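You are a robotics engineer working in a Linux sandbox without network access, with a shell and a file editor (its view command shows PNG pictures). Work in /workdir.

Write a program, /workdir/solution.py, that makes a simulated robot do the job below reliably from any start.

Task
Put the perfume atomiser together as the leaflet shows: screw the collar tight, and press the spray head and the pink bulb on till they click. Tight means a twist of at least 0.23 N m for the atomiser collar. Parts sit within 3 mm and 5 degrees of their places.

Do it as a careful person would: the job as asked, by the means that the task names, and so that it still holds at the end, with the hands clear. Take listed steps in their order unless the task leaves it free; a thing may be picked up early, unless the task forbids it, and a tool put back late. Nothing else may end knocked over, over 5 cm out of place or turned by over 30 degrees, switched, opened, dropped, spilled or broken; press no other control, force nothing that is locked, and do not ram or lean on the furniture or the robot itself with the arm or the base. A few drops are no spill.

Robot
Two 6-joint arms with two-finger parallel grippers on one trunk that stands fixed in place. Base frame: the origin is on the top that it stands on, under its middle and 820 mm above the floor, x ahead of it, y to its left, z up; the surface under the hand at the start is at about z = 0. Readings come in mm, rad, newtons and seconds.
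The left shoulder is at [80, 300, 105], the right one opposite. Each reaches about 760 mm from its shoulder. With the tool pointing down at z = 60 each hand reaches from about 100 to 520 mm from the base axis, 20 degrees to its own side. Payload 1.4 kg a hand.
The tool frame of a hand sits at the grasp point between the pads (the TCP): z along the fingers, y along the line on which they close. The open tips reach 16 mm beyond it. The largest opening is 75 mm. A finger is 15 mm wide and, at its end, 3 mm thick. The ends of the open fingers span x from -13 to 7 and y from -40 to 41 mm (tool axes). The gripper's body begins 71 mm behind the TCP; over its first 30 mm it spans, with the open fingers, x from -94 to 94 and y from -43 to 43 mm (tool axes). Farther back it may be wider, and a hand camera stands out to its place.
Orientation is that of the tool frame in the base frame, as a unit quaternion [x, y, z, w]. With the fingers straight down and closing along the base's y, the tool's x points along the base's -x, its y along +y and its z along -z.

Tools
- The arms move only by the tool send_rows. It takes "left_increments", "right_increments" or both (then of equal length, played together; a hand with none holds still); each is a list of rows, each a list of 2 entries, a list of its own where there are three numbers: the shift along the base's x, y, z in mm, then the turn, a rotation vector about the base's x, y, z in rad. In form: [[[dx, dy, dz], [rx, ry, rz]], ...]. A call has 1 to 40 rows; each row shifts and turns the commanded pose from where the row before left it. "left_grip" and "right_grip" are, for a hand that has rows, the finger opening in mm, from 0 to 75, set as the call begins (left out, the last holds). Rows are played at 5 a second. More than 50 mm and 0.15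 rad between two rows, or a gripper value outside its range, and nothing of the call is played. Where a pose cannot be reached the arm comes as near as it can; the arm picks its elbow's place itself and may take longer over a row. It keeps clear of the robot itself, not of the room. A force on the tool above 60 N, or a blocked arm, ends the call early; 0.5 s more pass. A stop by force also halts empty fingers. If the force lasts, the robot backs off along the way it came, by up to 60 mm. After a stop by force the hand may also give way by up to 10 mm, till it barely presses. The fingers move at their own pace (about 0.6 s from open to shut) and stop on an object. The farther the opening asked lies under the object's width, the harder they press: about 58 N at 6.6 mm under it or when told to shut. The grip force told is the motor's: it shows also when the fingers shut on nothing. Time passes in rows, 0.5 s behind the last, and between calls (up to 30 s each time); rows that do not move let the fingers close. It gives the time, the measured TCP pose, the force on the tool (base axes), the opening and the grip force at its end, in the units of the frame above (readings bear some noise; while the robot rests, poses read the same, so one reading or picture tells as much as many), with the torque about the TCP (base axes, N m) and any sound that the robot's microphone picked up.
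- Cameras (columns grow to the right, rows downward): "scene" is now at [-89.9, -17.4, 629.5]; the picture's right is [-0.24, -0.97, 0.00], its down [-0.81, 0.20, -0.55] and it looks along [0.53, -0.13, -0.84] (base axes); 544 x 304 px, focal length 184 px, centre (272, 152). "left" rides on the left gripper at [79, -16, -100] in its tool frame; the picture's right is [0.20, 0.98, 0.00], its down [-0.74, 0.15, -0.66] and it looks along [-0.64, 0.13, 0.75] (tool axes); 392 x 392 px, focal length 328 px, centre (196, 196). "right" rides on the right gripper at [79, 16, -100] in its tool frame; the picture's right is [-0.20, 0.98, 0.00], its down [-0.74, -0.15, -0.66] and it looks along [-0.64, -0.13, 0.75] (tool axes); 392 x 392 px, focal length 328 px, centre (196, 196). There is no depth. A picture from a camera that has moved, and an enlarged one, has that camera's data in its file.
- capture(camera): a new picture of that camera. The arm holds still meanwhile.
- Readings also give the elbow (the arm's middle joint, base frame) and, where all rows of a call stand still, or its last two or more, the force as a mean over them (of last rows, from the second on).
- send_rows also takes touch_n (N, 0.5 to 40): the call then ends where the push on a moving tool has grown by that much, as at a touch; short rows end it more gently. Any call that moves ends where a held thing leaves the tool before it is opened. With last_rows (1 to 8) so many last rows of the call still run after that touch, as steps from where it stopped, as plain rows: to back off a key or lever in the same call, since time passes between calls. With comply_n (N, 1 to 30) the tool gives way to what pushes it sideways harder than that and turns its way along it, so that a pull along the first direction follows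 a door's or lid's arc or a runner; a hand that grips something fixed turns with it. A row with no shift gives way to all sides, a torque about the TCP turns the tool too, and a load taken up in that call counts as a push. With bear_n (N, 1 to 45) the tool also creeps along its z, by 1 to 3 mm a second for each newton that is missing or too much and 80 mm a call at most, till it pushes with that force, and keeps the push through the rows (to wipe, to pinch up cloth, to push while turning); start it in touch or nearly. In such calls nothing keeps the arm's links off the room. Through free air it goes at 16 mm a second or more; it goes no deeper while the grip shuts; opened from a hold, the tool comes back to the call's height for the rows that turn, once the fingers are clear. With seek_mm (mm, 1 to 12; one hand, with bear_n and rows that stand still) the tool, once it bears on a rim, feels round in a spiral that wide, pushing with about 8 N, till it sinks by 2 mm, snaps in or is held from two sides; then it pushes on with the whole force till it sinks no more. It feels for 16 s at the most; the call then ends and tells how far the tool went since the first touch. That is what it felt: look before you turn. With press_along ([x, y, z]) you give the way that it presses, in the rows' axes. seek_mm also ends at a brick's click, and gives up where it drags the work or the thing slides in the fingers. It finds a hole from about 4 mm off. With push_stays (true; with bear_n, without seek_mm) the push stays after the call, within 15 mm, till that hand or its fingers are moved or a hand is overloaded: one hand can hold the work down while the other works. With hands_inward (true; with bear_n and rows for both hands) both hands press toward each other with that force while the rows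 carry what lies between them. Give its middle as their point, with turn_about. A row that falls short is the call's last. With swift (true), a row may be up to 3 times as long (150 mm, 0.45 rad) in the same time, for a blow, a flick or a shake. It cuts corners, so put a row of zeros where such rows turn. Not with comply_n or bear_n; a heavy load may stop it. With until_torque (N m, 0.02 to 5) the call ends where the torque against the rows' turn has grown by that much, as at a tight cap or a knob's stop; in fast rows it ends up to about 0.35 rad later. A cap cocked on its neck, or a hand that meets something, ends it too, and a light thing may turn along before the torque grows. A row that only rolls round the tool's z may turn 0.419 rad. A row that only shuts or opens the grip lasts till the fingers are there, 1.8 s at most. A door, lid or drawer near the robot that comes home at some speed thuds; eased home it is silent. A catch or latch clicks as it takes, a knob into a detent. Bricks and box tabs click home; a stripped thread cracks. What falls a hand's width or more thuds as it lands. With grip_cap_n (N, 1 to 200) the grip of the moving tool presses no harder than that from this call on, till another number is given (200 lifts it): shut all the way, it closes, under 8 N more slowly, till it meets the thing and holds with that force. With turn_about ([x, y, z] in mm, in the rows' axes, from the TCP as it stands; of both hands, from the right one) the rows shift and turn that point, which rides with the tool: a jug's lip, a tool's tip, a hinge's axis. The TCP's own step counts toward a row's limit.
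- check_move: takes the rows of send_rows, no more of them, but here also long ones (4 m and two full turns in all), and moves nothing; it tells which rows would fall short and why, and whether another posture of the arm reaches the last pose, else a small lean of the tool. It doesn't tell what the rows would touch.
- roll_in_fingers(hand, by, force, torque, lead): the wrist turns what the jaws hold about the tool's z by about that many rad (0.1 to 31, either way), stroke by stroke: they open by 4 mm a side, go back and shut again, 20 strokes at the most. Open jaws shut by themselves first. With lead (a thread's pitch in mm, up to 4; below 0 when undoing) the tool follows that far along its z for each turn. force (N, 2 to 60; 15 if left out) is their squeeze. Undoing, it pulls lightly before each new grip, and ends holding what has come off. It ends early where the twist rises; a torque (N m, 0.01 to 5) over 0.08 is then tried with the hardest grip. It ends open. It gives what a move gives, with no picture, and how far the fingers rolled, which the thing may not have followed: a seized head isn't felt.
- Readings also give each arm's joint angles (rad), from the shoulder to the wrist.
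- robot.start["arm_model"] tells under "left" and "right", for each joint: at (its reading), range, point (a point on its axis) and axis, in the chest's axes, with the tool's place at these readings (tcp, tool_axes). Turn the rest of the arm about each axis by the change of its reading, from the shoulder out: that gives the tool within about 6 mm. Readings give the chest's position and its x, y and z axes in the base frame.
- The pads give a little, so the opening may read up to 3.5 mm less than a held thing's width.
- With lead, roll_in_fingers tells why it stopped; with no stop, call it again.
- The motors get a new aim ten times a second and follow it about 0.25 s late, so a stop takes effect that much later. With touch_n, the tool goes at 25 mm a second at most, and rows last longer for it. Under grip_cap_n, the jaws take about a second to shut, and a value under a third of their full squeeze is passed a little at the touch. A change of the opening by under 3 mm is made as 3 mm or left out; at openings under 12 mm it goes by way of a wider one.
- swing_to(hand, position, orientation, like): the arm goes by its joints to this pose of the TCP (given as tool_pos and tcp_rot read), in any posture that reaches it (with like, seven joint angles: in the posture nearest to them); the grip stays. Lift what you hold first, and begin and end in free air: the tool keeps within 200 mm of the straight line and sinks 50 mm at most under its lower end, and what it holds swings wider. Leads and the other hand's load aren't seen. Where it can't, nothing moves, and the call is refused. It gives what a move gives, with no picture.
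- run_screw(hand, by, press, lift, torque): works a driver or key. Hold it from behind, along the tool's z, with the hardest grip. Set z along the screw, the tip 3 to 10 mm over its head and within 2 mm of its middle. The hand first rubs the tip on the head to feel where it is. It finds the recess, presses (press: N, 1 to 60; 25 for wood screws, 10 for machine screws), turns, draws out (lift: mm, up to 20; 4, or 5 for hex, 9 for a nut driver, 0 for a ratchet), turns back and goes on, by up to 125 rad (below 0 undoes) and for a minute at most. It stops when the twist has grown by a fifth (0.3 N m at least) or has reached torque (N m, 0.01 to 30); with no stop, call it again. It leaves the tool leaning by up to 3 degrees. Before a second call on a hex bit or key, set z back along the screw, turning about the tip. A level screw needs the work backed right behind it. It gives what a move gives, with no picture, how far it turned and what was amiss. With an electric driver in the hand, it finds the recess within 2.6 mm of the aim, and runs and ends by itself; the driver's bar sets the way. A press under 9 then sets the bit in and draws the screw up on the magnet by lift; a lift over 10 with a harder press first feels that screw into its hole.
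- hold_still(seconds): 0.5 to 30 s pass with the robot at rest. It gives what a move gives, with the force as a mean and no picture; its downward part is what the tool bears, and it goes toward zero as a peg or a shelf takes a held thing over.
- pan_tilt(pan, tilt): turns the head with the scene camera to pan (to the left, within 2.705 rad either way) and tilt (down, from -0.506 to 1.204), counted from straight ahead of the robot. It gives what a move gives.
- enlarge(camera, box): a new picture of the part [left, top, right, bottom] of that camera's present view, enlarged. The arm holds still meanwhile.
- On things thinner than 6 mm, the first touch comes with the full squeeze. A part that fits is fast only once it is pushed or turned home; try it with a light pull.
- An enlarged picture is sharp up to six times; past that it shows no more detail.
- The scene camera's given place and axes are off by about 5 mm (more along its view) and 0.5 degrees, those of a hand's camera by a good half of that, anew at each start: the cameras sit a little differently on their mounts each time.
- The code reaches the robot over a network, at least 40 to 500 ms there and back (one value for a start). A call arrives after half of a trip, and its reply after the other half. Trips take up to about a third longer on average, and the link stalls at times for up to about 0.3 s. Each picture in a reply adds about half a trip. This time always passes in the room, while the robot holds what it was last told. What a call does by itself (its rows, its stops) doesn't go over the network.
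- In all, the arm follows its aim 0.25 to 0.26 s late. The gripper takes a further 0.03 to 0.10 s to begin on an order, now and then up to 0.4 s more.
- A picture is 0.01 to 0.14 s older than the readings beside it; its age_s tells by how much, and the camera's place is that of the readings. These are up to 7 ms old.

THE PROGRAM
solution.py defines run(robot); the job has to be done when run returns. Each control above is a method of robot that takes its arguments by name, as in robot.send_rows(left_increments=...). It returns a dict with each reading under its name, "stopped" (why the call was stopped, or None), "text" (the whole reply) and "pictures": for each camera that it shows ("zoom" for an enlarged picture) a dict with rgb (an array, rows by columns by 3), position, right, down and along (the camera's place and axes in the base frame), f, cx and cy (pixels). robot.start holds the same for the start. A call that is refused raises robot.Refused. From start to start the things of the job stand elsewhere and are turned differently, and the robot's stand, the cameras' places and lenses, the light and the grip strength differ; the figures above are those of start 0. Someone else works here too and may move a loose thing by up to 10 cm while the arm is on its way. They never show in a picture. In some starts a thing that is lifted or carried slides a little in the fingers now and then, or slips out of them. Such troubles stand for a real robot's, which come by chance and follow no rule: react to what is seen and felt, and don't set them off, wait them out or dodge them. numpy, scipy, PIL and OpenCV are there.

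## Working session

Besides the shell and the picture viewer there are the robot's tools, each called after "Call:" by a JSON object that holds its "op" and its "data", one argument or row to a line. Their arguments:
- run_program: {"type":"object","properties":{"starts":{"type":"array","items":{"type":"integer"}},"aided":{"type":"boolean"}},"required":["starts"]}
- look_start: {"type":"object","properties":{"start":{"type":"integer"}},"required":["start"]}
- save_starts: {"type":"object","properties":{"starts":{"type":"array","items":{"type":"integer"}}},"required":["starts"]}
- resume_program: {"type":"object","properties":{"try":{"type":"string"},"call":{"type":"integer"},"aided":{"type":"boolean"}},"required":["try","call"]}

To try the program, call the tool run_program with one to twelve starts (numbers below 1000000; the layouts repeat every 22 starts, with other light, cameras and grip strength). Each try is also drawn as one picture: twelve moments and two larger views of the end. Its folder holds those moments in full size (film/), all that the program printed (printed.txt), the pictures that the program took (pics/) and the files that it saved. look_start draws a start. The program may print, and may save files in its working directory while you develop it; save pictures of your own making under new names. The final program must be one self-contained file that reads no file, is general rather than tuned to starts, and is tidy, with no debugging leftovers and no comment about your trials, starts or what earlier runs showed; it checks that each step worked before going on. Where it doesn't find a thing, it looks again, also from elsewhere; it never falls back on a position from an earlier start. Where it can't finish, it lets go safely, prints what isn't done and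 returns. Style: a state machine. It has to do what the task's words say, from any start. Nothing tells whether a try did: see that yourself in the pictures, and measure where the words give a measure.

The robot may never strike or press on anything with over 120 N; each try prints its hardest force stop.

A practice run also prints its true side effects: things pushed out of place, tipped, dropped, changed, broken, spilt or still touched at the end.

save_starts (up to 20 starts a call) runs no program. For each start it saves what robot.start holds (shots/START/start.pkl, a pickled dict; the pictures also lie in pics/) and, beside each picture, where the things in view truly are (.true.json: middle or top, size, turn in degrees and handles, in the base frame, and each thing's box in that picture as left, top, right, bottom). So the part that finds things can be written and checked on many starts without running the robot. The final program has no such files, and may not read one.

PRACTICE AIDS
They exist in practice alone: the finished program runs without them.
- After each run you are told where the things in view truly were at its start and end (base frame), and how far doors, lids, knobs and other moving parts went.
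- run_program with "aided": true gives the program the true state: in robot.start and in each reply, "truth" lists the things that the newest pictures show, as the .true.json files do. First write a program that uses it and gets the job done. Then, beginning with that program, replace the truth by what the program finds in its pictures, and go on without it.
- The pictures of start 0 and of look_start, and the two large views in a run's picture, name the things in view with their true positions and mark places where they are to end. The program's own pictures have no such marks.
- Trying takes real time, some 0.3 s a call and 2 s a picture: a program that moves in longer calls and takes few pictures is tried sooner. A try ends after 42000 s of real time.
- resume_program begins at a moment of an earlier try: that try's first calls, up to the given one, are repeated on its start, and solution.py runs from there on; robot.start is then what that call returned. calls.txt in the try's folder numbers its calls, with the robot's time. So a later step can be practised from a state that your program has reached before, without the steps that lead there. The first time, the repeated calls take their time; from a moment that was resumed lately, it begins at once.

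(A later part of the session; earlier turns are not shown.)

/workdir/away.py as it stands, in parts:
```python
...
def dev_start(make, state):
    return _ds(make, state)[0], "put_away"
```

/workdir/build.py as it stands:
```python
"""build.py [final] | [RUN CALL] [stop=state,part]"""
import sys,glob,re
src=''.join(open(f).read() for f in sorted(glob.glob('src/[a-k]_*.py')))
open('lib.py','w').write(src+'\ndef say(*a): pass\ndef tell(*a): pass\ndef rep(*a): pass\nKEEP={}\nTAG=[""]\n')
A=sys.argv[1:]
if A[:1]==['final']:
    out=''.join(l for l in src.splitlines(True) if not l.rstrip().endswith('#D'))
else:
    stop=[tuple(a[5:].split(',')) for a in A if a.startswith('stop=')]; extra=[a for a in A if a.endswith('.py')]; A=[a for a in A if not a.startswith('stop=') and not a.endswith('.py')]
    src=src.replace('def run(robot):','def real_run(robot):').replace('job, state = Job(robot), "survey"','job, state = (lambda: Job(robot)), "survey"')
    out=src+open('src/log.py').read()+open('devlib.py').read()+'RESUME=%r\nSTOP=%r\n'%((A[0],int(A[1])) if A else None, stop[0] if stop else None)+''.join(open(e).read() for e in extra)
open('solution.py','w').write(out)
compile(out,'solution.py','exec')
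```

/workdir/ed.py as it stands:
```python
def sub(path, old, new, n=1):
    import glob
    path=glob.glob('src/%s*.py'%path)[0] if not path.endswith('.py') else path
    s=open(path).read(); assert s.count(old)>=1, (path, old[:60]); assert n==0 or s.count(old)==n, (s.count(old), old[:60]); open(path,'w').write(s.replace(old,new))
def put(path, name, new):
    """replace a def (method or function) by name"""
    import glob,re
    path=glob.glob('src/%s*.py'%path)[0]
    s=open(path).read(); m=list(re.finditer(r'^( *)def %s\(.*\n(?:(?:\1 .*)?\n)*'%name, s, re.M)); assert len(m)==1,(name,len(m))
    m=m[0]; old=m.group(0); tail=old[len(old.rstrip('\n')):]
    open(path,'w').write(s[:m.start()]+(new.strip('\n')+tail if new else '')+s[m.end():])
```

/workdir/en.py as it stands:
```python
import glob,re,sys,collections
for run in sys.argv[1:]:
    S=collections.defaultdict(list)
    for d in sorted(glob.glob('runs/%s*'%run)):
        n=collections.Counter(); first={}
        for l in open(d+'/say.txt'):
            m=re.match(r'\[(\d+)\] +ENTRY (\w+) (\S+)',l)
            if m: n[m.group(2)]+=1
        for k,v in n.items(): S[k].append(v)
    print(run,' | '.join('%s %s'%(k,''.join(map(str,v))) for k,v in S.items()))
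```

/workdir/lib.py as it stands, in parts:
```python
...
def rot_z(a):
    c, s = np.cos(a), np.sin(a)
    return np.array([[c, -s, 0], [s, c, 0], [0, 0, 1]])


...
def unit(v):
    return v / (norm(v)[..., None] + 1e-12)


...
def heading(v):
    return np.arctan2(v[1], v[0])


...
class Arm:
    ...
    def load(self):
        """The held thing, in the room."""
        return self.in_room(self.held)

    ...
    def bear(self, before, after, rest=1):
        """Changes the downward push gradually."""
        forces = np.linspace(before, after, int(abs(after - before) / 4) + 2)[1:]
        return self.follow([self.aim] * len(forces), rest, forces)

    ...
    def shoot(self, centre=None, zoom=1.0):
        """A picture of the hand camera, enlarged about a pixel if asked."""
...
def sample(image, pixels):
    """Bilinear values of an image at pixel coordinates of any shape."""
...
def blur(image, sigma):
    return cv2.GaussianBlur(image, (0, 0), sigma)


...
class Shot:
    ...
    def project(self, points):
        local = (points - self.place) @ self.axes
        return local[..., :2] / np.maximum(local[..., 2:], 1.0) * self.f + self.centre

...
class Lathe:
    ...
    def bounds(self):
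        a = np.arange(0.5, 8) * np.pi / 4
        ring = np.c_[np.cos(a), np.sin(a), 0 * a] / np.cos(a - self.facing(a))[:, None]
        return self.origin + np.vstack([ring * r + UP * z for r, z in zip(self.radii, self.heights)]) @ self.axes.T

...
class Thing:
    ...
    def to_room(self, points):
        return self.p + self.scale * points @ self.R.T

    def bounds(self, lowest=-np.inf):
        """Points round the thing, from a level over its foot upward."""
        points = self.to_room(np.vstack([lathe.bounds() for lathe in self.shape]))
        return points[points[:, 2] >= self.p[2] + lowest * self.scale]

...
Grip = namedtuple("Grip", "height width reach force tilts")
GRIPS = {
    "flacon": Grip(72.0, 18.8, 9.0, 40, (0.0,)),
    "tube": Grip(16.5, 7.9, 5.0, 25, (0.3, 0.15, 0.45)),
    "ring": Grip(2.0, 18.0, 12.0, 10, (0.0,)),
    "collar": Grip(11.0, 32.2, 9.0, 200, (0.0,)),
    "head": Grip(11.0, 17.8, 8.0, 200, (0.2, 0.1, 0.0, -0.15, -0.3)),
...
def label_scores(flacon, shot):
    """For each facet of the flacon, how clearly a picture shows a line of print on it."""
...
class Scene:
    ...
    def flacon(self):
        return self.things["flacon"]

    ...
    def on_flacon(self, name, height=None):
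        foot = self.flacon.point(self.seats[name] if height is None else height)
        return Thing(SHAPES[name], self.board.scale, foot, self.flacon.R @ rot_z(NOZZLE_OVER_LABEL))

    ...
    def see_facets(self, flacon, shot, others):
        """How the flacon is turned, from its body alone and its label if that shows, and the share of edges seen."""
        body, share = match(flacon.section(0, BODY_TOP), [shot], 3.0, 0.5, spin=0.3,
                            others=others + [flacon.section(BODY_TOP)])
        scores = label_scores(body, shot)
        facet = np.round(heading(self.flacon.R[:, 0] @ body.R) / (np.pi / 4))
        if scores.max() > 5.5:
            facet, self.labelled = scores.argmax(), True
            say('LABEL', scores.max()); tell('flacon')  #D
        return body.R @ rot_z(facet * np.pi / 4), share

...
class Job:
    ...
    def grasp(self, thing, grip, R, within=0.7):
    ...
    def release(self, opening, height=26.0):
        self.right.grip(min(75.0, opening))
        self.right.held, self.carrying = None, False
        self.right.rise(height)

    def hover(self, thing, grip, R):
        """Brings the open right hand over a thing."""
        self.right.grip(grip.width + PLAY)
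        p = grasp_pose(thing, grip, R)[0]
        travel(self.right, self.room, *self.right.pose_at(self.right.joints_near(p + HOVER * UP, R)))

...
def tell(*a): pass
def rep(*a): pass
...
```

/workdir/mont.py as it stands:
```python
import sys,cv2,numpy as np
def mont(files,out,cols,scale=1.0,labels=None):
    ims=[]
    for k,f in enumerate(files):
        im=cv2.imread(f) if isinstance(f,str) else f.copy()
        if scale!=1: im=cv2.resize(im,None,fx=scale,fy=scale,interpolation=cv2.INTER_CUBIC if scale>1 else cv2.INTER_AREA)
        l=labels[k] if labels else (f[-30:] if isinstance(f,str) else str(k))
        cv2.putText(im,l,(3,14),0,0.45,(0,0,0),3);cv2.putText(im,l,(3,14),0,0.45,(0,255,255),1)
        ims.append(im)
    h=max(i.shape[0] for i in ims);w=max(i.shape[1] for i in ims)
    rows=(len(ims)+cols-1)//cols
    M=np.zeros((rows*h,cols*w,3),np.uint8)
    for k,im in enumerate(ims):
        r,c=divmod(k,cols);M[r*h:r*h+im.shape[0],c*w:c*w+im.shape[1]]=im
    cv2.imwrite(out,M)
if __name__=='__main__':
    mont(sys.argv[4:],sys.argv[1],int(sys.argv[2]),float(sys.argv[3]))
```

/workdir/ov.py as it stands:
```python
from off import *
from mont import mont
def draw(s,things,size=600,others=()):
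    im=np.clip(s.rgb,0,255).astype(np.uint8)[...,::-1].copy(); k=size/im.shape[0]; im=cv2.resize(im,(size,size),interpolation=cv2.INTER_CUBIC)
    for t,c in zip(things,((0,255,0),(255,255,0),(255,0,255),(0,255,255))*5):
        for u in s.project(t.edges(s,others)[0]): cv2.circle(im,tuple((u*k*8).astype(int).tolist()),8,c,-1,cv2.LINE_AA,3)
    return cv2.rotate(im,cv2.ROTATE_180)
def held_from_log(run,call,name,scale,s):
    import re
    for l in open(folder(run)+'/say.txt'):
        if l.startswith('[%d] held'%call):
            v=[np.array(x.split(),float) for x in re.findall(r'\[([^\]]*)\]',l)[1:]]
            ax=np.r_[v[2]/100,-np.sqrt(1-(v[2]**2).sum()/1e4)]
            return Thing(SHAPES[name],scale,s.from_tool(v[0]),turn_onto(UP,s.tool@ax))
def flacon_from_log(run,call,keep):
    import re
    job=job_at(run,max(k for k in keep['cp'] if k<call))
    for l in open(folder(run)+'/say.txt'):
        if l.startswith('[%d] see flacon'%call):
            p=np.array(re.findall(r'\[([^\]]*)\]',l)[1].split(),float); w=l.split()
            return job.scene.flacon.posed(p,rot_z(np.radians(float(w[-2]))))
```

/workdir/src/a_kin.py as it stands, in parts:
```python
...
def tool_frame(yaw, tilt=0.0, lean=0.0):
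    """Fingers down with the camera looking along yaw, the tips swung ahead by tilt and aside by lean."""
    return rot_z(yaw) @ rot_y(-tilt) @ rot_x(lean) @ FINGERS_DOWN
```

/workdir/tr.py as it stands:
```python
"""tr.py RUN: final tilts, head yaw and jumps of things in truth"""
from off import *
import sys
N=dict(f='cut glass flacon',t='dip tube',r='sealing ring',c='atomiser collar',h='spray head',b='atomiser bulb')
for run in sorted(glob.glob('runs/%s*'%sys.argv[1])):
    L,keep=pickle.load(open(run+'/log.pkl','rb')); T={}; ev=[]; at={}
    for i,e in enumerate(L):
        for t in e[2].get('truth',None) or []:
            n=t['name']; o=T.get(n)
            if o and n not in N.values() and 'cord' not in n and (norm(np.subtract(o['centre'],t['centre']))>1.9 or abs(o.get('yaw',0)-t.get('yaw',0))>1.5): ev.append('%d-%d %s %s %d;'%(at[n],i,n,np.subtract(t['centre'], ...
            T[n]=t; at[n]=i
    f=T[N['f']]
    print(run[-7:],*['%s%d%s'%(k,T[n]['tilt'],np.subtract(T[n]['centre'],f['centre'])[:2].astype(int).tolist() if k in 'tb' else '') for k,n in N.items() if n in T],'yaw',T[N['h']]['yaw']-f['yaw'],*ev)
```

```bash
cd /workdir && cp -r src old/src_047 && ./sm 047 330; python3 en.py 047; python3 tr.py 047; W=150 ./sy 047_start271 | awk -F'[][]' '$2>=150' | grep -E "LABEL|see flacon|flacon \[|STATE (face|steady|twist|take|enter)|carry|STROKE" | cut -c1-110 | head -50
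```

```text
047_start265 [40]carry0.00 Et5 s-0.3 Er12 s-0.9 Ec4 s5.6 s4.4 s3.4 s2.7 s1.3 s-0.2 [209]carry2.09 [240]twist T0.51/-0.41 s-0.0 Eh7 <snap> s-0.9 Eb9 <snap> s-0.5 [353]finish
047_start267 [40]carry0.00 Et6 s0.3 Er16 s0.4 Ec5 s6.1 s5.0 s3.9 s3.1 s1.7 s0.6 s-0.1 [251]carry-2.60 [272]carry0.25 [305]twist T0.53/-0.44 s-0.3 Eh7 <snap> s-0.1 Eb6 <snap> s0.6 [412]finish
047_start269 Et6 s0.0 Er5 s-0.3 [103]stand_up Ec6 s4.4 s3.4 s2.3 s1.4 s0.4 s0.2 [244]carry0.81 [282]twist T0.55/-0.42 s-0.5 Eh6 <snap> s-0.1 Eb-1 Eb5 <snap> s0.6 [412]finish
047_start271 Et5 s0.0 Er5 s0.9 Ec6 s3.7 s2.6 s1.5 s0.4 s-0.1 [188]carry-1.17 [220]twist T0.49/-0.42 s-0.3 Eh7 <snap> s-0.3 Eb5 <snap> s0.5 [313]finish
047_start272 [40]carry0.00 Et6 s-0.6 Er5 s0.8 Ec7 s7.0 s5.5 s4.3 s3.2 s2.0 s1.1 s0.4 s0.3 [258]carry0.34 [290]twist T0.45/-0.47 s0.1 Eh5 <snap> s-1.0 Eb6 <snap> s-0.2 [402]finish
047_start274 [40]carry0.00 Et14 s-0.2 Er12 s-0.1 Ec5 s4.6 s3.5 s2.5 s1.6 s0.5 s0.3 [223]carry-2.60 [244]carry-0.42 [276]twist T0.55/-0.50 s-0.1 Eh6 <snap> s-0.3 Eb5 <snap> s0.5 [397]finish
047_start275 Et6 s-0.4 Er13 s0.7 [99]stand_up see(0.09) 
  [102]!stand_up:the collar is not where it was expected overview Ec1 Ec5 s5.2 s4.2 s2.9 s1.8 s0.5 s0.2 [246]carry-2.60 [268]carry-0.94 [301]twist T0.56/-0.50 s-0.3 Eh6 <snap> s-0.1 Eb4 <snap> s0.2 [421]finish
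047_start276 Et12 s-0.6 Er6 s-0.2 Ec5 s4.7 s3.4 s2.3 s1.3 s0.0 [194]carry-2.60 [210]carry0.74 [244]twist T0.48/-0.45 s0.1 Eh7 <snap> s-0.6 Eb4 <snap> s-0.4 [348]finish
047_start280 Et13 s-0.4 Er6 s0.3 [97]stand_up see(0.15) 
  [100]!stand_up:the collar is not where it was expected overview Ec6 s5.4 s4.5 s3.2 s2.2 s1.2 s0.1 [230]carry-2.60 [253]carry-0.25 [287]twist T0.57/-0.53 s-0.4 Eh7 <snap> s-0.8 Eb8 <snap> s-0.2 [426]finish
047_start281 [38]carry0.00 
  [62]!take:the fingers did not close on the part 
  [72]!take:the fingers did not close on the part Et5 s-0.5 Er5 s-0.3 Ec5 s4.9 s3.8 s2.9 s2.0 s0.8 s0.1 [237]carry1.72 [273]twist T0.53/-0.54 s-0.4 Eh5 <snap> s-0.4 Eb8 <snap> s-2.1 [390]finish
047_start284 [40]carry0.00 Et17 s-0.4 Er16 s1.5 Ec4 s4.8 s3.8 s2.6 s1.8 s0.8 s0.6 [248]carry-2.60 [265]carry-2.42 [296]twist T0.47/-0.44 s-0.3 Eh4 <snap> s-0.4 Eb7 <snap> s0.5 [399]finish
047_start285 [40]carry0.00 Et5 s0.7 Er7 s-0.1 Ec-0 Ec4 s4.3 s3.4 s2.3 s1.1 s0.0 [210]carry-1.22 [243]twist T0.65/-0.56 s-0.3 Eh6 <snap> s-0.3 Eb10 <snap> s-0.3 [354]finish
047 tube 111111111111 | ring 111111111111 | collar 111111211112 | head 111111111111 | bulb 112111111111
tart265 f0 t0[-1, 0] r0 c0 h0 b0[-1, 0] yaw 0.0
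tart267 f0 t0[1, 0] r0 c0 h1 b1[0, 1] yaw 1.0
tart269 f0 t0[0, 0] r0 c0 h1 b1[0, 1] yaw -1.0
tart271 f0 t0[0, 0] r0 c0 h1 b1[-1, 1] yaw -45.0
tart272 f0 t0[0, 0] r0 c0 h1 b1[-1, 1] yaw -4.0
tart274 f0 t0[0, 0] r0 c0 h1 b1[0, 1] yaw 0.0
tart275 f0 t0[1, 0] r0 c0 h1 b1[1, 1] yaw -1.0
tart276 f0 t0[-1, -1] r0 c0 h1 b1[-1, 0] yaw 0.0
tart280 f0 t0[0, 0] r0 c0 h1 b1[0, 0] yaw 0.0
tart281 f0 t0[0, 1] r0 c0 h2 b2[-2, 1] yaw 2.0
tart284 f0 t0[1, 0] r0 c0 h1 b1[0, 1] yaw 0.0
tart285 f0 t0[0, 1] r0 c0 h1 b1[0, 1] yaw 0.0
[152] STROKE 3.53 push 10 tcp [266.01 -36.89 87.63] off [ 0.24 -3.24 -2.48] F [ 2.8 1.9 10.1] T [-0.05 0.25 0.
[159] LABEL 25.66
[159] flacon [268, -43] y56 t0 z[0, 79];
[159] see flacon [266.14 -36.31 -1.98] [-0.56 1.42 -0.04] yaw -34.4 0.86
[159] collar [268, -43] y86 t0 z[71, 90]; flacon [268, -43] y56 t0 z[0, 79];
[167] STROKE 3.53 push 10 tcp [266.16 -36.51 87.67] off [ 0.25 -2.32 -1.34] F [ 2.3 1.3 10. ] T [0.17 0.27 0.1
[174] LABEL 23.17
[174] flacon [268, -43] y54 t0 z[0, 79];
[174] see flacon [266.12 -35.91 -2.04] [ 0.11 1.18 -0.09] yaw -36.2 0.91
[174] collar [268, -43] y-117 t0 z[70, 89]; flacon [268, -43] y54 t0 z[0, 79];
[182] STROKE 1.78 push 10 tcp [265.5 -37.26 87.16] off [ 0.58 -2.01 -0.68] F [-1. -2.9 7.1] T [0.12 0.24 0.09]
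[188] LABEL 22.42
[188] flacon [268, -45] y49 t0 z[0, 79];
[188] see flacon [265.74 -37.69 -1.88] [-0.44 0.12 0.06] yaw -40.9 0.90
[188] collar [268, -45] y142 t0 z[69, 88]; flacon [268, -45] y49 t0 z[0, 79];
[188] STATE face ['collar'] call 188 t 389 real 516 cpu 31
[188] carry [265.74 -37.69 -1.88] to [265.74 -37.69 -1.88] turn -1.17 ease 12.00
[191] see flacon [265.95 -38.21 -2.08] [ 0.21 -0.52 -0.14] yaw -41.0 0.78
[203] LABEL 7.88
[203] flacon [267, -42] y-17 t0 z[0, 79];
[203] see flacon [264.92 -36.52 -1.83] [-0.46 -1.29 0.06] yaw -151.8 0.70
[203] flacon [267, -42] y-17 t0 z[0, 79];
[203] STATE steady ['collar'] call 203 t 411 real 562 cpu 32
[220] flacon [266, -43] y-17 t0 z[0, 79];
[220] STATE twist ['collar'] call 220 t 417 real 591 cpu 34
[223] see flacon [262.88 -36.47 -2.11] [-2.04 0.05 -0.23] yaw -151.8 0.70
[236] flacon [264, -44] y-19 t0 z[0, 79]; collar [264, -44] y62 t0 z[69, 88];
[245] see flacon [262.16 -36.67 -2.15] [-0.71 -0.2 -0.27] yaw -154.1 0.90
[245] collar [264, -44] y62 t0 z[69, 88]; flacon [264, -44] y-19 t0 z[0, 79];
[245] STATE take ['head'] call 245 t 488 real 678 cpu 35
[255] STATE enter ['head'] call 255 t 507 real 697 cpu 35
[258] see flacon [262.77 -37.02 -3.19] [ 0.6 -0.36 -1.31] yaw -154.1 0.78
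[263] see flacon [262.39 -36.5 -3.39] [-0.38 0.53 -1.51] yaw -154.1 0.71
[280] see flacon [261.64 -35.71 -2.03] [-0.74 0.78 -0.15] yaw -154.2 0.78
[280] head [258, -46] y-64 t1 z[93, 125]; flacon [264, -43] y-19 t0 z[0, 79];
[280] STATE take ['bulb'] call 280 t 540 real 780 cpu 36
[289] STATE enter ['bulb'] call 289 t 553 real 794 cpu 37
[291] LABEL 10.07
[291] flacon [264, -43] y-19 t0 z[0, 79];
[291] see flacon [261.35 -36.63 -2.03] [-0.29 -0.91 -0.15] yaw -109.8 0.64
[294] see flacon [261.38 -36.61 -1.9 ] [ 0.03 0.01 -0.02] yaw -109.8 0.58
[300] see flacon [260.57 -36.99 -2.66] [-0.81 -0.37 -0.78] yaw -109.8 0.62
[303] see flacon [261.15 -36.8 -2.45] [ 0.58 0.18 -0.56] yaw -109.8 0.63
[313] see flacon [262.4 -36.34 -1.99] [ 1.25 0.46 -0.11] yaw -108.3 0.57
[313] bulb [263, -42] y-53 t1 z[114, 170]; flacon [264, -43] y-19 t0 z[0, 79];
```

```bash
cd /workdir && cat > t.py <<'E'
# label scores over all logged 'see flacon' shots with the truth yaw
from ov import *
import re,pickle
from multiprocessing import Pool
def one(run):
    arm,shots,truth,L,keep=load(run); out=[]
    for s in shots:
        if s.tag!='see flacon' or 'cut glass flacon' not in s.truth: continue
        try: fl=flacon_from_log(run,s.call,keep)
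        except Exception: continue
        if fl is None: continue
        if np.abs(s.project(fl.bounds())/s.size-.5).max()>.62: continue
        d=(s.truth['cut glass flacon']['yaw']-90-np.degrees(heading(fl.R[:,0])))/45
        if abs(d-round(d))>.2: continue
        k=int(round(d))%8; P=[]
        y, z = np.meshgrid(np.arange(-16, 16.1, 0.2), np.arange(12, 44.1, 0.2))
        sc=label_scores(fl,s)
        for j in range(8):
            if sc[j]>0:
                pts=fl.to_room(np.stack([29.6+0*y,y,z],-1)@rot_z(j*np.pi/4).T)
                facing=(fl.R@rot_z(j*np.pi/4))[:,0]@unit((s.place-pts.mean((0,1)))*[1,1,0])
                out.append((run,s.call,(j-k)%8,sc[j],facing,np.clip(sample(s.rgb,s.project(pts)),0,255).astype(np.uint8)))
    return out
with Pool(2) as P: R=sum(P.map(one,[d[5:] for d in sorted(glob.glob('runs/04[467]*'))]),[])
pickle.dump(R,open('labels.pkl','wb'))
T=np.array([r[3] for r in R if r[2]==0]);F=np.array([r[3] for r in R if r[2]])
print(len(T),np.sort(T)[:40]);print(len(F),np.sort(F)[-15:])
sel=sorted([r for r in R if r[2]],key=lambda r:-r[3])[:7]+sorted([r for r in R if r[2]==0],key=lambda r:r[3])[:21]
mont([np.ascontiguousarray(r[5][::-1,:,::-1]) for r in sel],'v/a.png',7,1.0,['%s %d k%d %.1f'%(r[0][-3:],r[1],r[2],r[3]) for r in sel])
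E
python3 t.py
```

```text
95 [ 1.07  1.15  1.76  1.8   2.25  2.35  2.53  2.69  3.43  3.86  4.49  4.98  5.52  6.26  6.37  6.65  7.91  8.17  8.18  8.83  9.43  9.46  9.53  9.95  9.96 10.03 10.36 10.51
 10.71 10.77 10.8  10.86 11.   11.29 11.85 12.72 13.   13.16 13.34 13.57]
610 [4.05 4.06 4.2  4.25 4.42 4.46 4.54 4.56 4.57 4.83 4.86 4.96 5.06 5.39 7.79]
```

View /workdir/v/a.png

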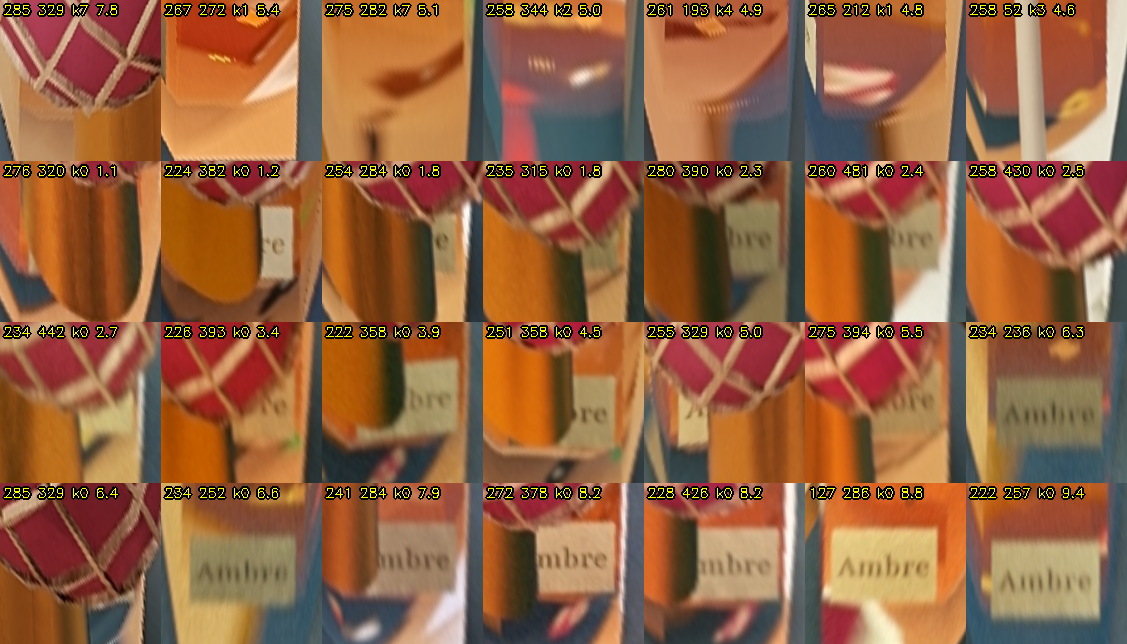

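```bash
cd /workdir && cat > t2.py <<'E'
from ov import *
R=pickle.load(open('labels.pkl','rb'))
def print_score(patch):
    # patch: log colours, 0.4 mm cells, y -16..16, z 12..44
    best=0
    for dz in range(-12,13):
        for dy in range(-6,7,2):
            card=patch[25+dz:55+dz,18+dy:63+dy]
            paper=np.vstack([card[:6],card[-7:]])
            tone=np.median(paper,(0,1))
            ink=(tone-card[9:17]).mean(2)
            letters=np.minimum(ink.mean(0),2*np.abs(np.gradient(ink,axis=1)).mean(0)).reshape(5,-1).mean(1)
            best=max(best,letters.min()/(np.abs(paper-tone).mean()+0.005))
    return best
def f(r): return print_score(np.log(blur(r[5].astype(np.float32),1)[::2,::2]+20))
S=np.array([f(r) for r in R]); t=np.array([r[2]==0 for r in R])
print(np.sort(S[t])[:50]);print(np.sort(S[~t])[-15:])
sel=list(np.flatnonzero(~t)[np.argsort(-S[~t])[:7]])+list(np.flatnonzero(t)[np.argsort(S[t])[16:30]])
mont([np.ascontiguousarray(R[i][5][::-1,:,::-1]) for i in sel],'v/a.png',7,1.0,['%s %d k%d %.1f'%(R[i][0][-3:],R[i][1],R[i][2],S[i]) for i in sel])
E
python3 t2.py
```

```text
[0.   0.   0.   0.   0.   0.   0.   0.   0.   0.   0.03 0.08 0.12 0.22 0.42 0.64 0.76 0.78 1.64 1.66 1.94 2.   2.   2.06 2.07 2.11 2.28 2.29 2.33 2.43 2.49 2.51 2.51
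 2.53 2.56 2.57 2.66 2.74 2.74 2.74 2.75 2.76 2.8  2.82 2.92 2.98 2.98 2.98 2.99 3.04]
[0.16 0.16 0.17 0.18 0.18 0.18 0.2  0.2  0.21 0.23 0.23 0.24 0.25 0.32 0.46]
```

View /workdir/v/a.png

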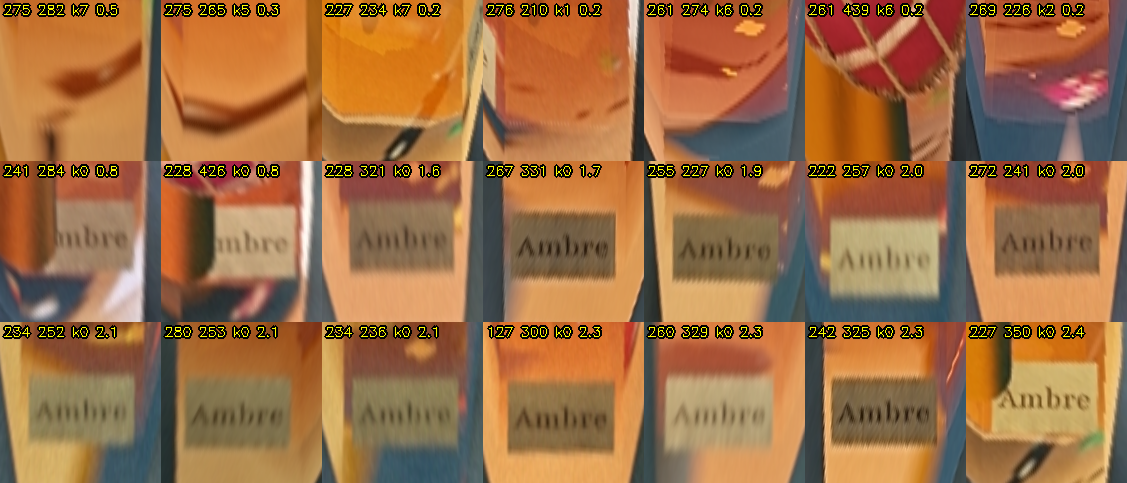

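```bash
cd /workdir && cat > e1.py <<'E'
from ed import *
put('i_search','label_scores','''
def print_score(card):
    """How clearly a patch the size of the label shows a line of dark letters between two bands of plain paper."""
    paper = np.vstack([card[:6], card[-7:]])
    tone = np.median(paper, (0, 1))
    ink = (tone - card[9:17]).mean(2)
    letters = np.minimum(ink.mean(0), 2 * np.abs(np.gradient(ink, axis=1)).mean(0)).reshape(5, -1).mean(1)
    return letters.min() / (np.abs(paper - tone).mean() + 0.005)


def label_scores(flacon, shot):
    """For each facet of the flacon, how clearly a picture shows the label on it: over 1 if it is there."""
    y, z = np.meshgrid(np.arange(57) * 0.4 - 11.2, np.arange(54) * 0.4 + 17.2)
    scores = np.zeros(8)
    for k in range(8):
        turn = rot_z(k * np.pi / 4)
        points = flacon.to_room(np.stack([29.6 + 0 * y, y, z], -1) @ turn.T)
        pixels = shot.project(points)
        facing = (flacon.R @ turn)[:, 0] @ unit((shot.place - points.mean((0, 1))) * [1, 1, 0])
        if facing > 0.7 and np.abs(pixels / shot.size - 0.5).max() < 0.5:
            patch = np.log(sample(blur(shot.rgb, 0.7), pixels) + 20)
            scores[k] = max(print_score(patch[i:i + 30, j:j + 45]) for i in range(25) for j in range(0, 13, 2))
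    return scores
''')
sub('j_scene','scores.max() > 5.5','scores.max() > 1.0')
E
python3 e1.py && python3 build.py && cp labels.pkl labels0.pkl && sed -i 's/if sc\[j\]>0:/if sc[j]!=0:/' t.py && cp t.py labtest.py && python3 t.py; for r in 272 281; do W=170 ./sy 047_start$r | grep -E "seat head|held head|^\[[0-9]*\] head |seat bulb|^\[[0-9]*\] bulb |press" | cut -c1-130 | awk '!/press/ || NR%3==0'; done;  W=170 ./sy 047_start281 | awk -F'[][]' '$2>=50 && $2<=84' | grep -vE "File|^ |^$|STATE"| cut -c1-150;  W=170 ./sy 047_start281 | grep cal2; W=170 ./sy 046_start261 | grep -E "cal2|see tube|gripped|held tube" | head -7
```

```text
96 [-1.65 -1.11 -0.49 -0.42 -0.33 -0.3  -0.16 -0.11 -0.03 -0.03 -0.03  0.07  0.1   0.21  0.34  0.53  0.67  0.72  1.65  1.7   1.75  1.75  1.79  1.88  1.91  1.92  1.95  1.97
  2.04  2.08  2.15  2.19  2.22  2.28  2.32  2.35  2.38  2.38  2.41  2.43]
637 [0.15 0.15 0.16 0.16 0.16 0.17 0.17 0.18 0.18 0.18 0.18 0.21 0.23 0.27 0.48]
[327] held head [ 1.29 -0.19 20.63] [-0.74 0.26 0.6 ] axis [-18.54 -0.86] [ 1.19 -0.48] 0.89
[329] held head [ 1.27 -0.2 20.64] [-0.75 0.24 0.61] axis [-18.77 -0.76] [ 0.96 -0.38] 0.89
[350] head [327, -32] y-21 t1 z[102, 134]; tube [330, -27] y103 t0 z[20, 106];
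[353] press 12 tcp [300.01 -22.99 129.55] off [-1.36 -0.02 -2.4 ] F [-1.3 -2.8 12.6] T [-0.05 0.11 0.04] open 16.80
[356] press 24 tcp [297.83 -23.46 125.71] off [-3.54 -0.49 -6.24] F [-0.8 -1.1 23. ] T [-0.1 0.15 0.02] open 16.80
[359] press 36 tcp [296.12 -23.23 119.25] off [ -5.24 -0.25 -12.7 ] F [ 0.3 0.3 32.1] T [-0.11 0.18 0.02] open 16.80
[366] seat head -0.97 0.76 yaw 0.1
[366] head [327, -33] y-24 t0 z[94, 126]; flacon [330, -27] y-20 t0 z[0, 80];
[392] bulb [329, -27] y-24 t1 z[117, 175]; tube [330, -27] y103 t0 z[20, 106];
[394] press 8 tcp [298.05 -24.07 164.49] off [-0.76 0.88 -3.71] F [0.7 0.8 9.1] T [-0.07 0.13 0.01] open 36.40
[402] seat bulb -0.21 0.85 yaw 0.0
[402] bulb [329, -26] y-24 t1 z[114, 171]; flacon [330, -27] y-20 t0 z[0, 80];
[329] held head [ 1.78 -0.54 18.35] [ 0.14 -0.46 0.06] axis [-19.71 0.36] [0.5 0.32] 0.77
[331] held head [ 1.73 -0.24 18.85] [ 0.08 -0.16 0.56] axis [-20.18 -0.03] [ 0.03 -0.07] 0.77
[339] head [263, -117] y-27 t2 z[95, 125]; tube [266, -112] y-116 t0 z[21, 100];
[342] press 12 tcp [ 263.64 -125.02 112.11] off [ 0.22 -0.94 -1.35] F [-1. 0.4 12.6] T [-0.06 -0.01 -0.06] open 15.70
[345] press 24 tcp [ 263.48 -125.6 108.06] off [ 0.06 -1.51 -5.4 ] F [-0.9 -0.2 22.6] T [-0.06 -0.09 0.02] open 15.70
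[348] press 36 tcp [ 263.21 -127.77 104.15] off [-0.21 -3.68 -9.31] F [-2.9 -0.5 30.4] T [-0.08 -0.15 0.03] open 15.70
[355] seat head -0.36 0.91 yaw -0.3
[355] head [264, -118] y-27 t2 z[88, 118]; flacon [267, -113] y-28 t0 z[3, 76];
[376] bulb [266, -113] y3 t2 z[109, 162]; tube [267, -113] y-116 t0 z[21, 100];
[378] press 8 tcp [ 264.17 -125.66 144.32] off [ 0.02 0.11 -4.03] F [-1.7 -2.7 5.4] T [-0.03 0.03 0. ] open 33.60
[381] press 20 tcp [ 264.13 -125.85 142.75] off [-0.02 -0.08 -5.59] F [ 0.2 -0.6 17.9] T [-0.1 0. 0.05] open 33.60
[384] press 32 tcp [ 263.32 -128.23 135.78] off [ -0.83 -2.47 -12.57] F [-1.6 -1.3 26.1] T [-0.05 -0.05 0. ] open 33.60
[390] seat bulb -2.15 0.87 yaw 0.1
[390] bulb [266, -113] y3 t2 z[106, 160]; flacon [268, -114] y-28 t0 z[3, 76];
[55] see flacon [ 277.72 -121.31 3.56] [-0.73 1.44 0.34] yaw 0.4 0.85
[55] flacon [279, -109] y2 t0 z[3, 76];
[55] grasp tube ease 12 z [ 0.27 0.12 -0.96] x [-0.87 -0.4 -0.3 ]
[58] see tube [ 289.45 -195.5 61.72] [ 0.66 -0.45 -0.19] yaw -99.8 0.94
[62] gripped tcp [ 287.98 -196.23 81.17] off [-0.13 -0.08 -0.82] F [ 2.2 -0.4 1.8] T [-0.02 0.07 0.05] open 15.10
[62] TROUBLE take ['tube'] Trouble('the fingers did not close on the part') Traceback (most recent call last):
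[64] grasp tube ease 12 z [ 0.27 0.12 -0.96] x [-0.87 -0.4 -0.3 ]
[67] see tube [ 289.87 -195.63 61.82] [ 0.42 -0.12 -0.09] yaw -99.8 0.96
[72] gripped tcp [ 288.27 -196.53 81.22] off [-0.27 -0.25 -0.87] F [ 1.1 -1.1 0.6] T [0.01 0.03 0.04] open 15.10
[72] TROUBLE take ['tube'] Trouble('the fingers did not close on the part') Traceback (most recent call last):
[74] grasp tube ease 12 z [ 0.27 0.12 -0.96] x [-0.87 -0.39 -0.3 ]
[77] see tube [ 289.81 -195.78 61.81] [-0.05 -0.15 -0.1 ] yaw -99.8 0.96
[84] gripped tcp [ 288.06 -196.33 82.17] off [-0.43 0.13 0.1 ] F [0.7 0.4 1. ] T [-0.01 0.09 0.08] open 6.20
[30] cal2 [ 251.98 -269.52 3.22] -99.75 0.939 0.24 [ 0. -6.33 -1.19 25.07 92.81 -17.6 ] [ 0.4 1.28 -3.06]
[32] cal2 [294.44 -52.23 10.58] -80.51 1.025 0.51 [ 0. 12.1 -21.51 64.33 -39.33 -67.79] [ 2.74 0.95 -1.97]
[47] gripped tcp [295.31 -26.65 90.18] off [-1.01 -0.91 -3.21] F [-0.8 -3.1 1.3] T [0.11 0.07 0.03] open 18.80
[57] see tube [304.92 38.02 74.33] [-0.67 0.26 -0.31] yaw -80.5 0.95
[69] gripped tcp [302.72 36.56 91.13] off [-1.36 -0.24 -4.89] F [-0.1 -0.5 2.5] T [0.01 0.01 0.07] open 16.80
[74] see tube [304.95 37.66 74.49] [ 0.03 -0.36 -0.16] yaw -80.5 0.95
[80] gripped tcp [305. 36.42 94.74] off [ 0.89 -0.01 -1.44] F [-0.3 -0.4 1.7] T [0.03 0.01 0.05] open 7.00
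[82] held tube [ 5.01 -0.06 19.12] [-0.09 -0.9 -0.49] axis [-29.51 0. ] [0.25 0.55] 0.88
```

```bash
cd /workdir && cat devlib.py build.py drop.py src/log.py
```

```text
def rep(a, what):
    say(what, 'tcp', a.pose[0], 'off', a.pose[0] - a.aimed_pose[0], 'F', a.force, 'T', a.torque, 'open', a.opening)
def tell(*names):
    for e in REC[0].log[::-1][:3]:
        if e[2].get('truth'):
            T = {t['name']: t for t in e[2]['truth']}
            say('   truth', *['%s %s y%d t%d z%s;' % (n, [int(x) for x in t['centre'][:2]], t['yaw'], t['tilt'], [int(x) for x in t['foot_top_z']]) for n in dict.fromkeys(names) for k, t in T.items() if k == TRUE[n]])
            return
TRUE = dict(flacon='cut glass flacon', tube='dip tube', ring='sealing ring', collar='atomiser collar', head='spray head', bulb='atomiser bulb', board='atomiser parts board')
class Pk(pickle.Pickler):
    def persistent_id(s, o):
        if o is REC[0]: return 'robot'
        if isinstance(o, type) and globals().get(o.__name__) is o and o.__name__ in ('Job', 'Arm', 'Room', 'Board', 'Thing', 'Lathe', 'Scene', 'Grip'): return o.__name__
        if isinstance(o, dict) and 'pictures' in o: return 'reply'
class Up(pickle.Unpickler):
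    def persistent_load(s, n): return REC[0] if n == 'robot' else REC[0].start if n == 'reply' else globals()[n]
import io, time as _time
T0 = _time.time()
def dev_state(job, state):
    n = len(REC[0].log) - 1
    say('STATE', state, job.parts[:1], 'call', n + BASE[0], 't %.0f' % job.right.reply['t'], 'real %.0f' % (_time.time() - T0), 'cpu %.0f' % _time.process_time())
    b = io.BytesIO(); Pk(b).dump((job, state)); KEEP.setdefault('cp', {})[n + BASE[0]] = b.getvalue()
    if STOP and (state, job.parts[0] if job.parts else '') == STOP: raise KeyboardInterrupt
BASE = [0]
def dev_start(make, state):
    if not RESUME: return make(), state
    BASE[0] = RESUME[1]
    job, state = Up(io.BytesIO(pickle.load(open('/workdir/runs/%s/log.pkl' % RESUME[0], 'rb'))[1]['cp'][RESUME[1]])).load()
    for k, v in dict(DEFAULTS).items(): job.__dict__.setdefault(k, v)
    job.troubles.clear()
    job.scene.__dict__.setdefault('handled', set(job.parts[:1])); job.right.__dict__.setdefault('taken', job.right.held)
    return job, state
DEFAULTS = {}
def dev(robot): real_run(robot)
"""build.py [final] | [RUN CALL] [stop=state,part]"""
import sys,glob,re
src=''.join(open(f).read() for f in sorted(glob.glob('src/[a-k]_*.py')))
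open('lib.py','w').write(src+'\ndef say(*a): pass\ndef tell(*a): pass\ndef rep(*a): pass\nKEEP={}\nTAG=[""]\n')
A=sys.argv[1:]
if A[:1]==['final']:
    out=''.join(l for l in src.splitlines(True) if not l.rstrip().endswith('#D'))
else:
    stop=[tuple(a[5:].split(',')) for a in A if a.startswith('stop=')]; extra=[a for a in A if a.endswith('.py')]; A=[a for a in A if not a.startswith('stop=') and not a.endswith('.py')]
    src=src.replace('def run(robot):','def real_run(robot):').replace('job, state = Job(robot), "survey"','job, state = (lambda: Job(robot)), "survey"')
    out=src+open('src/log.py').read()+open('devlib.py').read()+'RESUME=%r\nSTOP=%r\n'%((A[0],int(A[1])) if A else None, stop[0] if stop else None)+''.join(open(e).read() for e in extra)
open('solution.py','w').write(out)
compile(out,'solution.py','exec')
_travel = travel
DROP = [True]
def travel(arm, room, p, R):
    if DROP[0] and arm.held:
        DROP[0] = False
        mid = arm.pose[0] + (p - arm.pose[0]) * 0.35
        _travel(arm, room, *arm.pose_at(arm.joints_near(np.r_[mid[:2], p[2] - 10], R)))
        arm.grip(arm.opening + 6); arm.follow([arm.aim] * 3)
        raise Trouble("slip")
    return _travel(arm, room, p, R)


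import pickle, traceback
np.set_printoptions(precision=2, suppress=True, linewidth=170)
class Rec:
    def __init__(s, robot):
        s._r = robot; s.start = robot.start; s.Refused = robot.Refused; s.log = [('start', {}, robot.start)]
    def __getattr__(s, name):
        f = getattr(s._r, name)
        def g(**k):
            r = f(**k); s.log.append((name, k, r)); return r
        return g
LOG = []; KEEP = {}; REC = []
def say(*a):
    LOG.append('[%d] ' % (len(REC[0].log) - 1) + ' '.join(('%.2f' % x if isinstance(x, (float, np.floating)) else str(x)) for x in a))
TAG = ['']
_shoot = Arm.shoot
def _logged(arm, *a, **k):
    s = _shoot(arm, *a, **k); s.call = len(REC[0].log) - 1
    KEEP.setdefault('shots', {})[s.call] = dict(side=arm.side.copy(), tag=TAG[0], cal=(arm.offsets, arm.mount_shift, arm.mount_turn), shoulder=arm.shoulder)
    return s
Arm.shoot = _logged
def truth_now():
    T = {}
    for e in REC[0].log:
        for t in e[2].get('truth', None) or []: T[t['name']] = t
    return T
def run(robot):
    rec = Rec(robot); REC.append(rec)
    try: dev(rec)
    except KeyboardInterrupt: pass
    except BaseException:
        say(traceback.format_exc()); print(traceback.format_exc()[-600:])
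    pickle.dump((rec.log, KEEP), open('log.pkl', 'wb'))
    open('say.txt', 'w').write('\n'.join(LOG) + '\n')
```

```bash
cd /workdir && python3 - <<'E'
from ed import *
sub('f_kit','Grip(16.5, 7.9, 5.0, 25,','Grip(16.5, 7.9, 8.0, 25,')
E
cat > turnhead.py <<'E'
def dev(robot):
    job,state=dev_start(None,None); arm,scene=job.right,job.scene
    R=tool_frame(heading(scene.flacon.R[:,0])+np.pi)
    head=scene.on_flacon('head')
    job.hover(head,GRIPS['head'],R)
    job.grasp(head,GRIPS['head'],R)
    for k in range(4):
        arm.turn(arm.held.p,0.1,step=0.04); rep(arm,'turn'); arm.shoot(); tell('head','flacon','tube','collar')
    arm.bear(0,20)
    for k in range(3):
        arm.turn(arm.held.p,0.1,step=0.04,push=20); rep(arm,'turn'); arm.shoot(); tell('head','flacon','tube','collar')
    arm.bear(20,0)
    job.release(40); arm.shoot(); tell('head','flacon','tube','collar')
E
python3 build.py 047_start271 280 turnhead.py; grep -n -A6 "^def tool_frame" src/a_kin.py
```

```text
145:def tool_frame(yaw, tilt=0.0, lean=0.0):
146-    """Fingers down with the camera looking along yaw, the tips swung ahead by tilt and aside by lean."""
147-    return rot_z(yaw) @ rot_y(-tilt) @ rot_x(lean) @ FINGERS_DOWN
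```

Call:
{"op": "resume_program", "data": {
  "try": "047_start271",
  "call": 280,
  "aided": true
}}

```text
start 271: the program ran to its end; ended at 570 s after 27 calls; force stops 0; side effects: none; picture: runs/048_start271/film.png
truly, at the start (base frame, mm): cut glass flacon middle [270.0, -40.0, 40.0], turned 62.0 degrees; atomiser bulb middle [349.0, -179.0, 38.0], turned -80.0 degrees; curling wand switch middle [338.0, -329.0, 36.0], turned to -0.0 degrees (shut 0.0, open 50.0); wax heat dial middle [395.0, 210.0, 32.0], turned to 0.0 degrees (shut 0.0, open 140.0); roller heater switch middle [395.0, 363.0, 20.0], turned to -0.0 degrees (shut 0.0, open 50.0); rechargeable cell middle [442.0, -311.0, 0.0], turned -60.0 degrees; wax warmer middle [482.0, 226.0, 30.0], turned -80.0 degrees; curling wand middle [360.0, -426.0, 10.0], turned -80.0 degrees; roller heater lid middle [450.0, 449.0, 94.0], turned to -0.0 degrees (shut 0.0, open 95.0); roller heater middle [451.0, 449.0, 27.0], turned -80.0 degrees; sprung minus contact middle [566.0, -298.0, 16.0], slid to -0.0 (shut 0.0, open 4.0); wax warmer cord middle [595.0, 318.0, 75.0]; battery charger middle [578.0, -295.0, 6.0], turned -80.0 degrees; curling wand cord middle [583.0, -200.0, 41.0]; lavender oil bottle middle [489.0, -489.0, 59.0], turned -80.0 degrees; hair dryer middle [262.0, 430.0, 28.0], turned -80.0 degrees
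truly, at the end (base frame, mm): cut glass flacon middle [267.0, -41.0, 40.0], turned 3.0 degrees; atomiser collar middle [267.0, -41.0, 79.0], turned 84.0 degrees; spray head middle [263.0, -47.0, 109.0], turned -24.0 degrees; atomiser parts board middle [328.0, -30.0, 28.0], turned -80.0 degrees; wax heat dial middle [395.0, 210.0, 32.0], turned to 0.0 degrees (shut 0.0, open 140.0); nail lamp middle [529.0, 21.0, 45.0], turned -80.0 degrees; wax warmer plug middle [611.0, 310.0, 252.0], turned -80.0 degrees; wax warmer middle [482.0, 226.0, 30.0], turned -80.0 degrees; roller heater switch middle [395.0, 363.0, 20.0], turned to -0.0 degrees (shut 0.0, open 50.0); roller heater lid middle [450.0, 449.0, 94.0], turned to -0.0 degrees (shut 0.0, open 95.0); toothbrush charger middle [585.0, -152.0, 9.0], turned -80.0 degrees; curling wand cord middle [583.0, -200.0, 41.0]; nail lamp plug middle [647.0, 113.0, 252.0], turned -80.0 degrees; curling wand middle [360.0, -426.0, 10.0], turned -80.0 degrees; hair dryer middle [262.0, 430.0, 28.0], turned -80.0 degrees; wax warmer cord middle [595.0, 318.0, 75.0]
truly, parts that move: curling wand switch turns from 0 (shut) to 50 (open) degrees: -0 at the start, -0 to -0 on the way, -0 at the end; wax heat dial turns from 0 (shut) to 140 (open) degrees: 0 at the start, 0 to 0 on the way, 0 at the end; roller heater switch turns from 0 (shut) to 50 (open) degrees: -0 at the start, -0 to -0 on the way, -0 at the end; roller heater lid turns from 0 (shut) to 95 (open) degrees: -0 at the start, -0 to -0 on the way, -0 at the end; sprung minus contact slides from 0 (shut) to 4 (open) mm: -0 at the start, -0 to -0 on the way, -0 at the end; wide middle drawer slides from 0 (shut) to 240 (open) mm: 34.7 at the start, 34.7 to 34.7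 on the way, 34.7 at the end; roller drawer slides from 0 (shut) to 240 (open) mm: 31.4 at the start, 31.4 to 31.4 on the way, 31.4 at the end; oil diffuser lid turns from 0 (shut) to 100 (open) degrees: -0 at the start, -0 to -0 on the way, -0 at the end
```

```bash
cd /workdir && W=190 ./sy
```

```text
[8] gripped tcp [262.62 -35.79 111.64] off [ 0.31 -0.02 0.25] F [ 0.4 -1.6 3.6] T [0.09 0.06 0.03] open 17.30
[9] turn tcp [263.34 -35.15 111.83] off [0.63 0.09 0.55] F [-3.3 -4.4 -2.3] T [-0.08 0.01 -0.07] open 17.30
[10] head [259, -46] y-59 t0 z[94, 125]; flacon [265, -43] y-14 t0 z[0, 79]; collar [265, -43] y67 t0 z[69, 88];
[11] turn tcp [263.6 -34.92 111.83] off [ 0.54 -0.08 0.64] F [-2.4 -3.7 -2.1] T [-0.01 0.03 -0.11] open 17.30
[12] head [260, -46] y-53 t1 z[93, 125]; flacon [265, -43] y-9 t0 z[0, 79]; collar [265, -43] y73 t0 z[69, 88];
[13] turn tcp [264.87 -33.94 111.6 ] off [1.54 0.63 0.48] F [-2. -3.4 -1.4] T [ 0. 0.07 -0.09] open 17.30
[14] head [262, -46] y-47 t1 z[93, 125]; flacon [267, -42] y-3 t0 z[0, 79]; collar [267, -42] y78 t0 z[69, 88];
[15] turn tcp [264.59 -33.37 111.8 ] off [1.06 1.07 0.72] F [-2.7 -4.3 -2.3] T [-0.03 0.04 -0.09] open 17.30
[16] head [262, -46] y-41 t1 z[93, 125]; flacon [267, -41] y2 t0 z[0, 79]; collar [267, -41] y84 t0 z[69, 88];
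[18] turn tcp [263.88 -32.58 110.39] off [ 0.23 1.85 -0.68] F [-0.2 -1.3 16.8] T [ 0.06 0.08 -0.12] open 17.30
[19] head [262, -46] y-36 t0 z[93, 125]; flacon [267, -41] y3 t0 z[0, 79]; collar [267, -41] y84 t0 z[69, 88];
[20] turn tcp [263.84 -32.59 110.31] off [-0.14 1.53 -0.75] F [-1.6 -1.1 17.1] T [ 0.06 0.02 -0.13] open 17.30
[21] head [263, -47] y-30 t1 z[93, 125]; flacon [267, -41] y3 t0 z[0, 79]; collar [267, -41] y84 t0 z[69, 88];
[22] turn tcp [262.46 -33.77 108.76] off [-1.61 0.39 -1.4 ] F [ 2.4 2.4 23.4] T [ 0.1 0.11 -0.18] open 17.30
[23] head [263, -47] y-25 t1 z[93, 125]; flacon [267, -41] y3 t0 z[0, 79]; collar [267, -41] y84 t0 z[69, 88];
[27] head [263, -47] y-24 t0 z[93, 125]; flacon [267, -41] y3 t0 z[0, 79]; collar [267, -41] y84 t0 z[69, 88];
```

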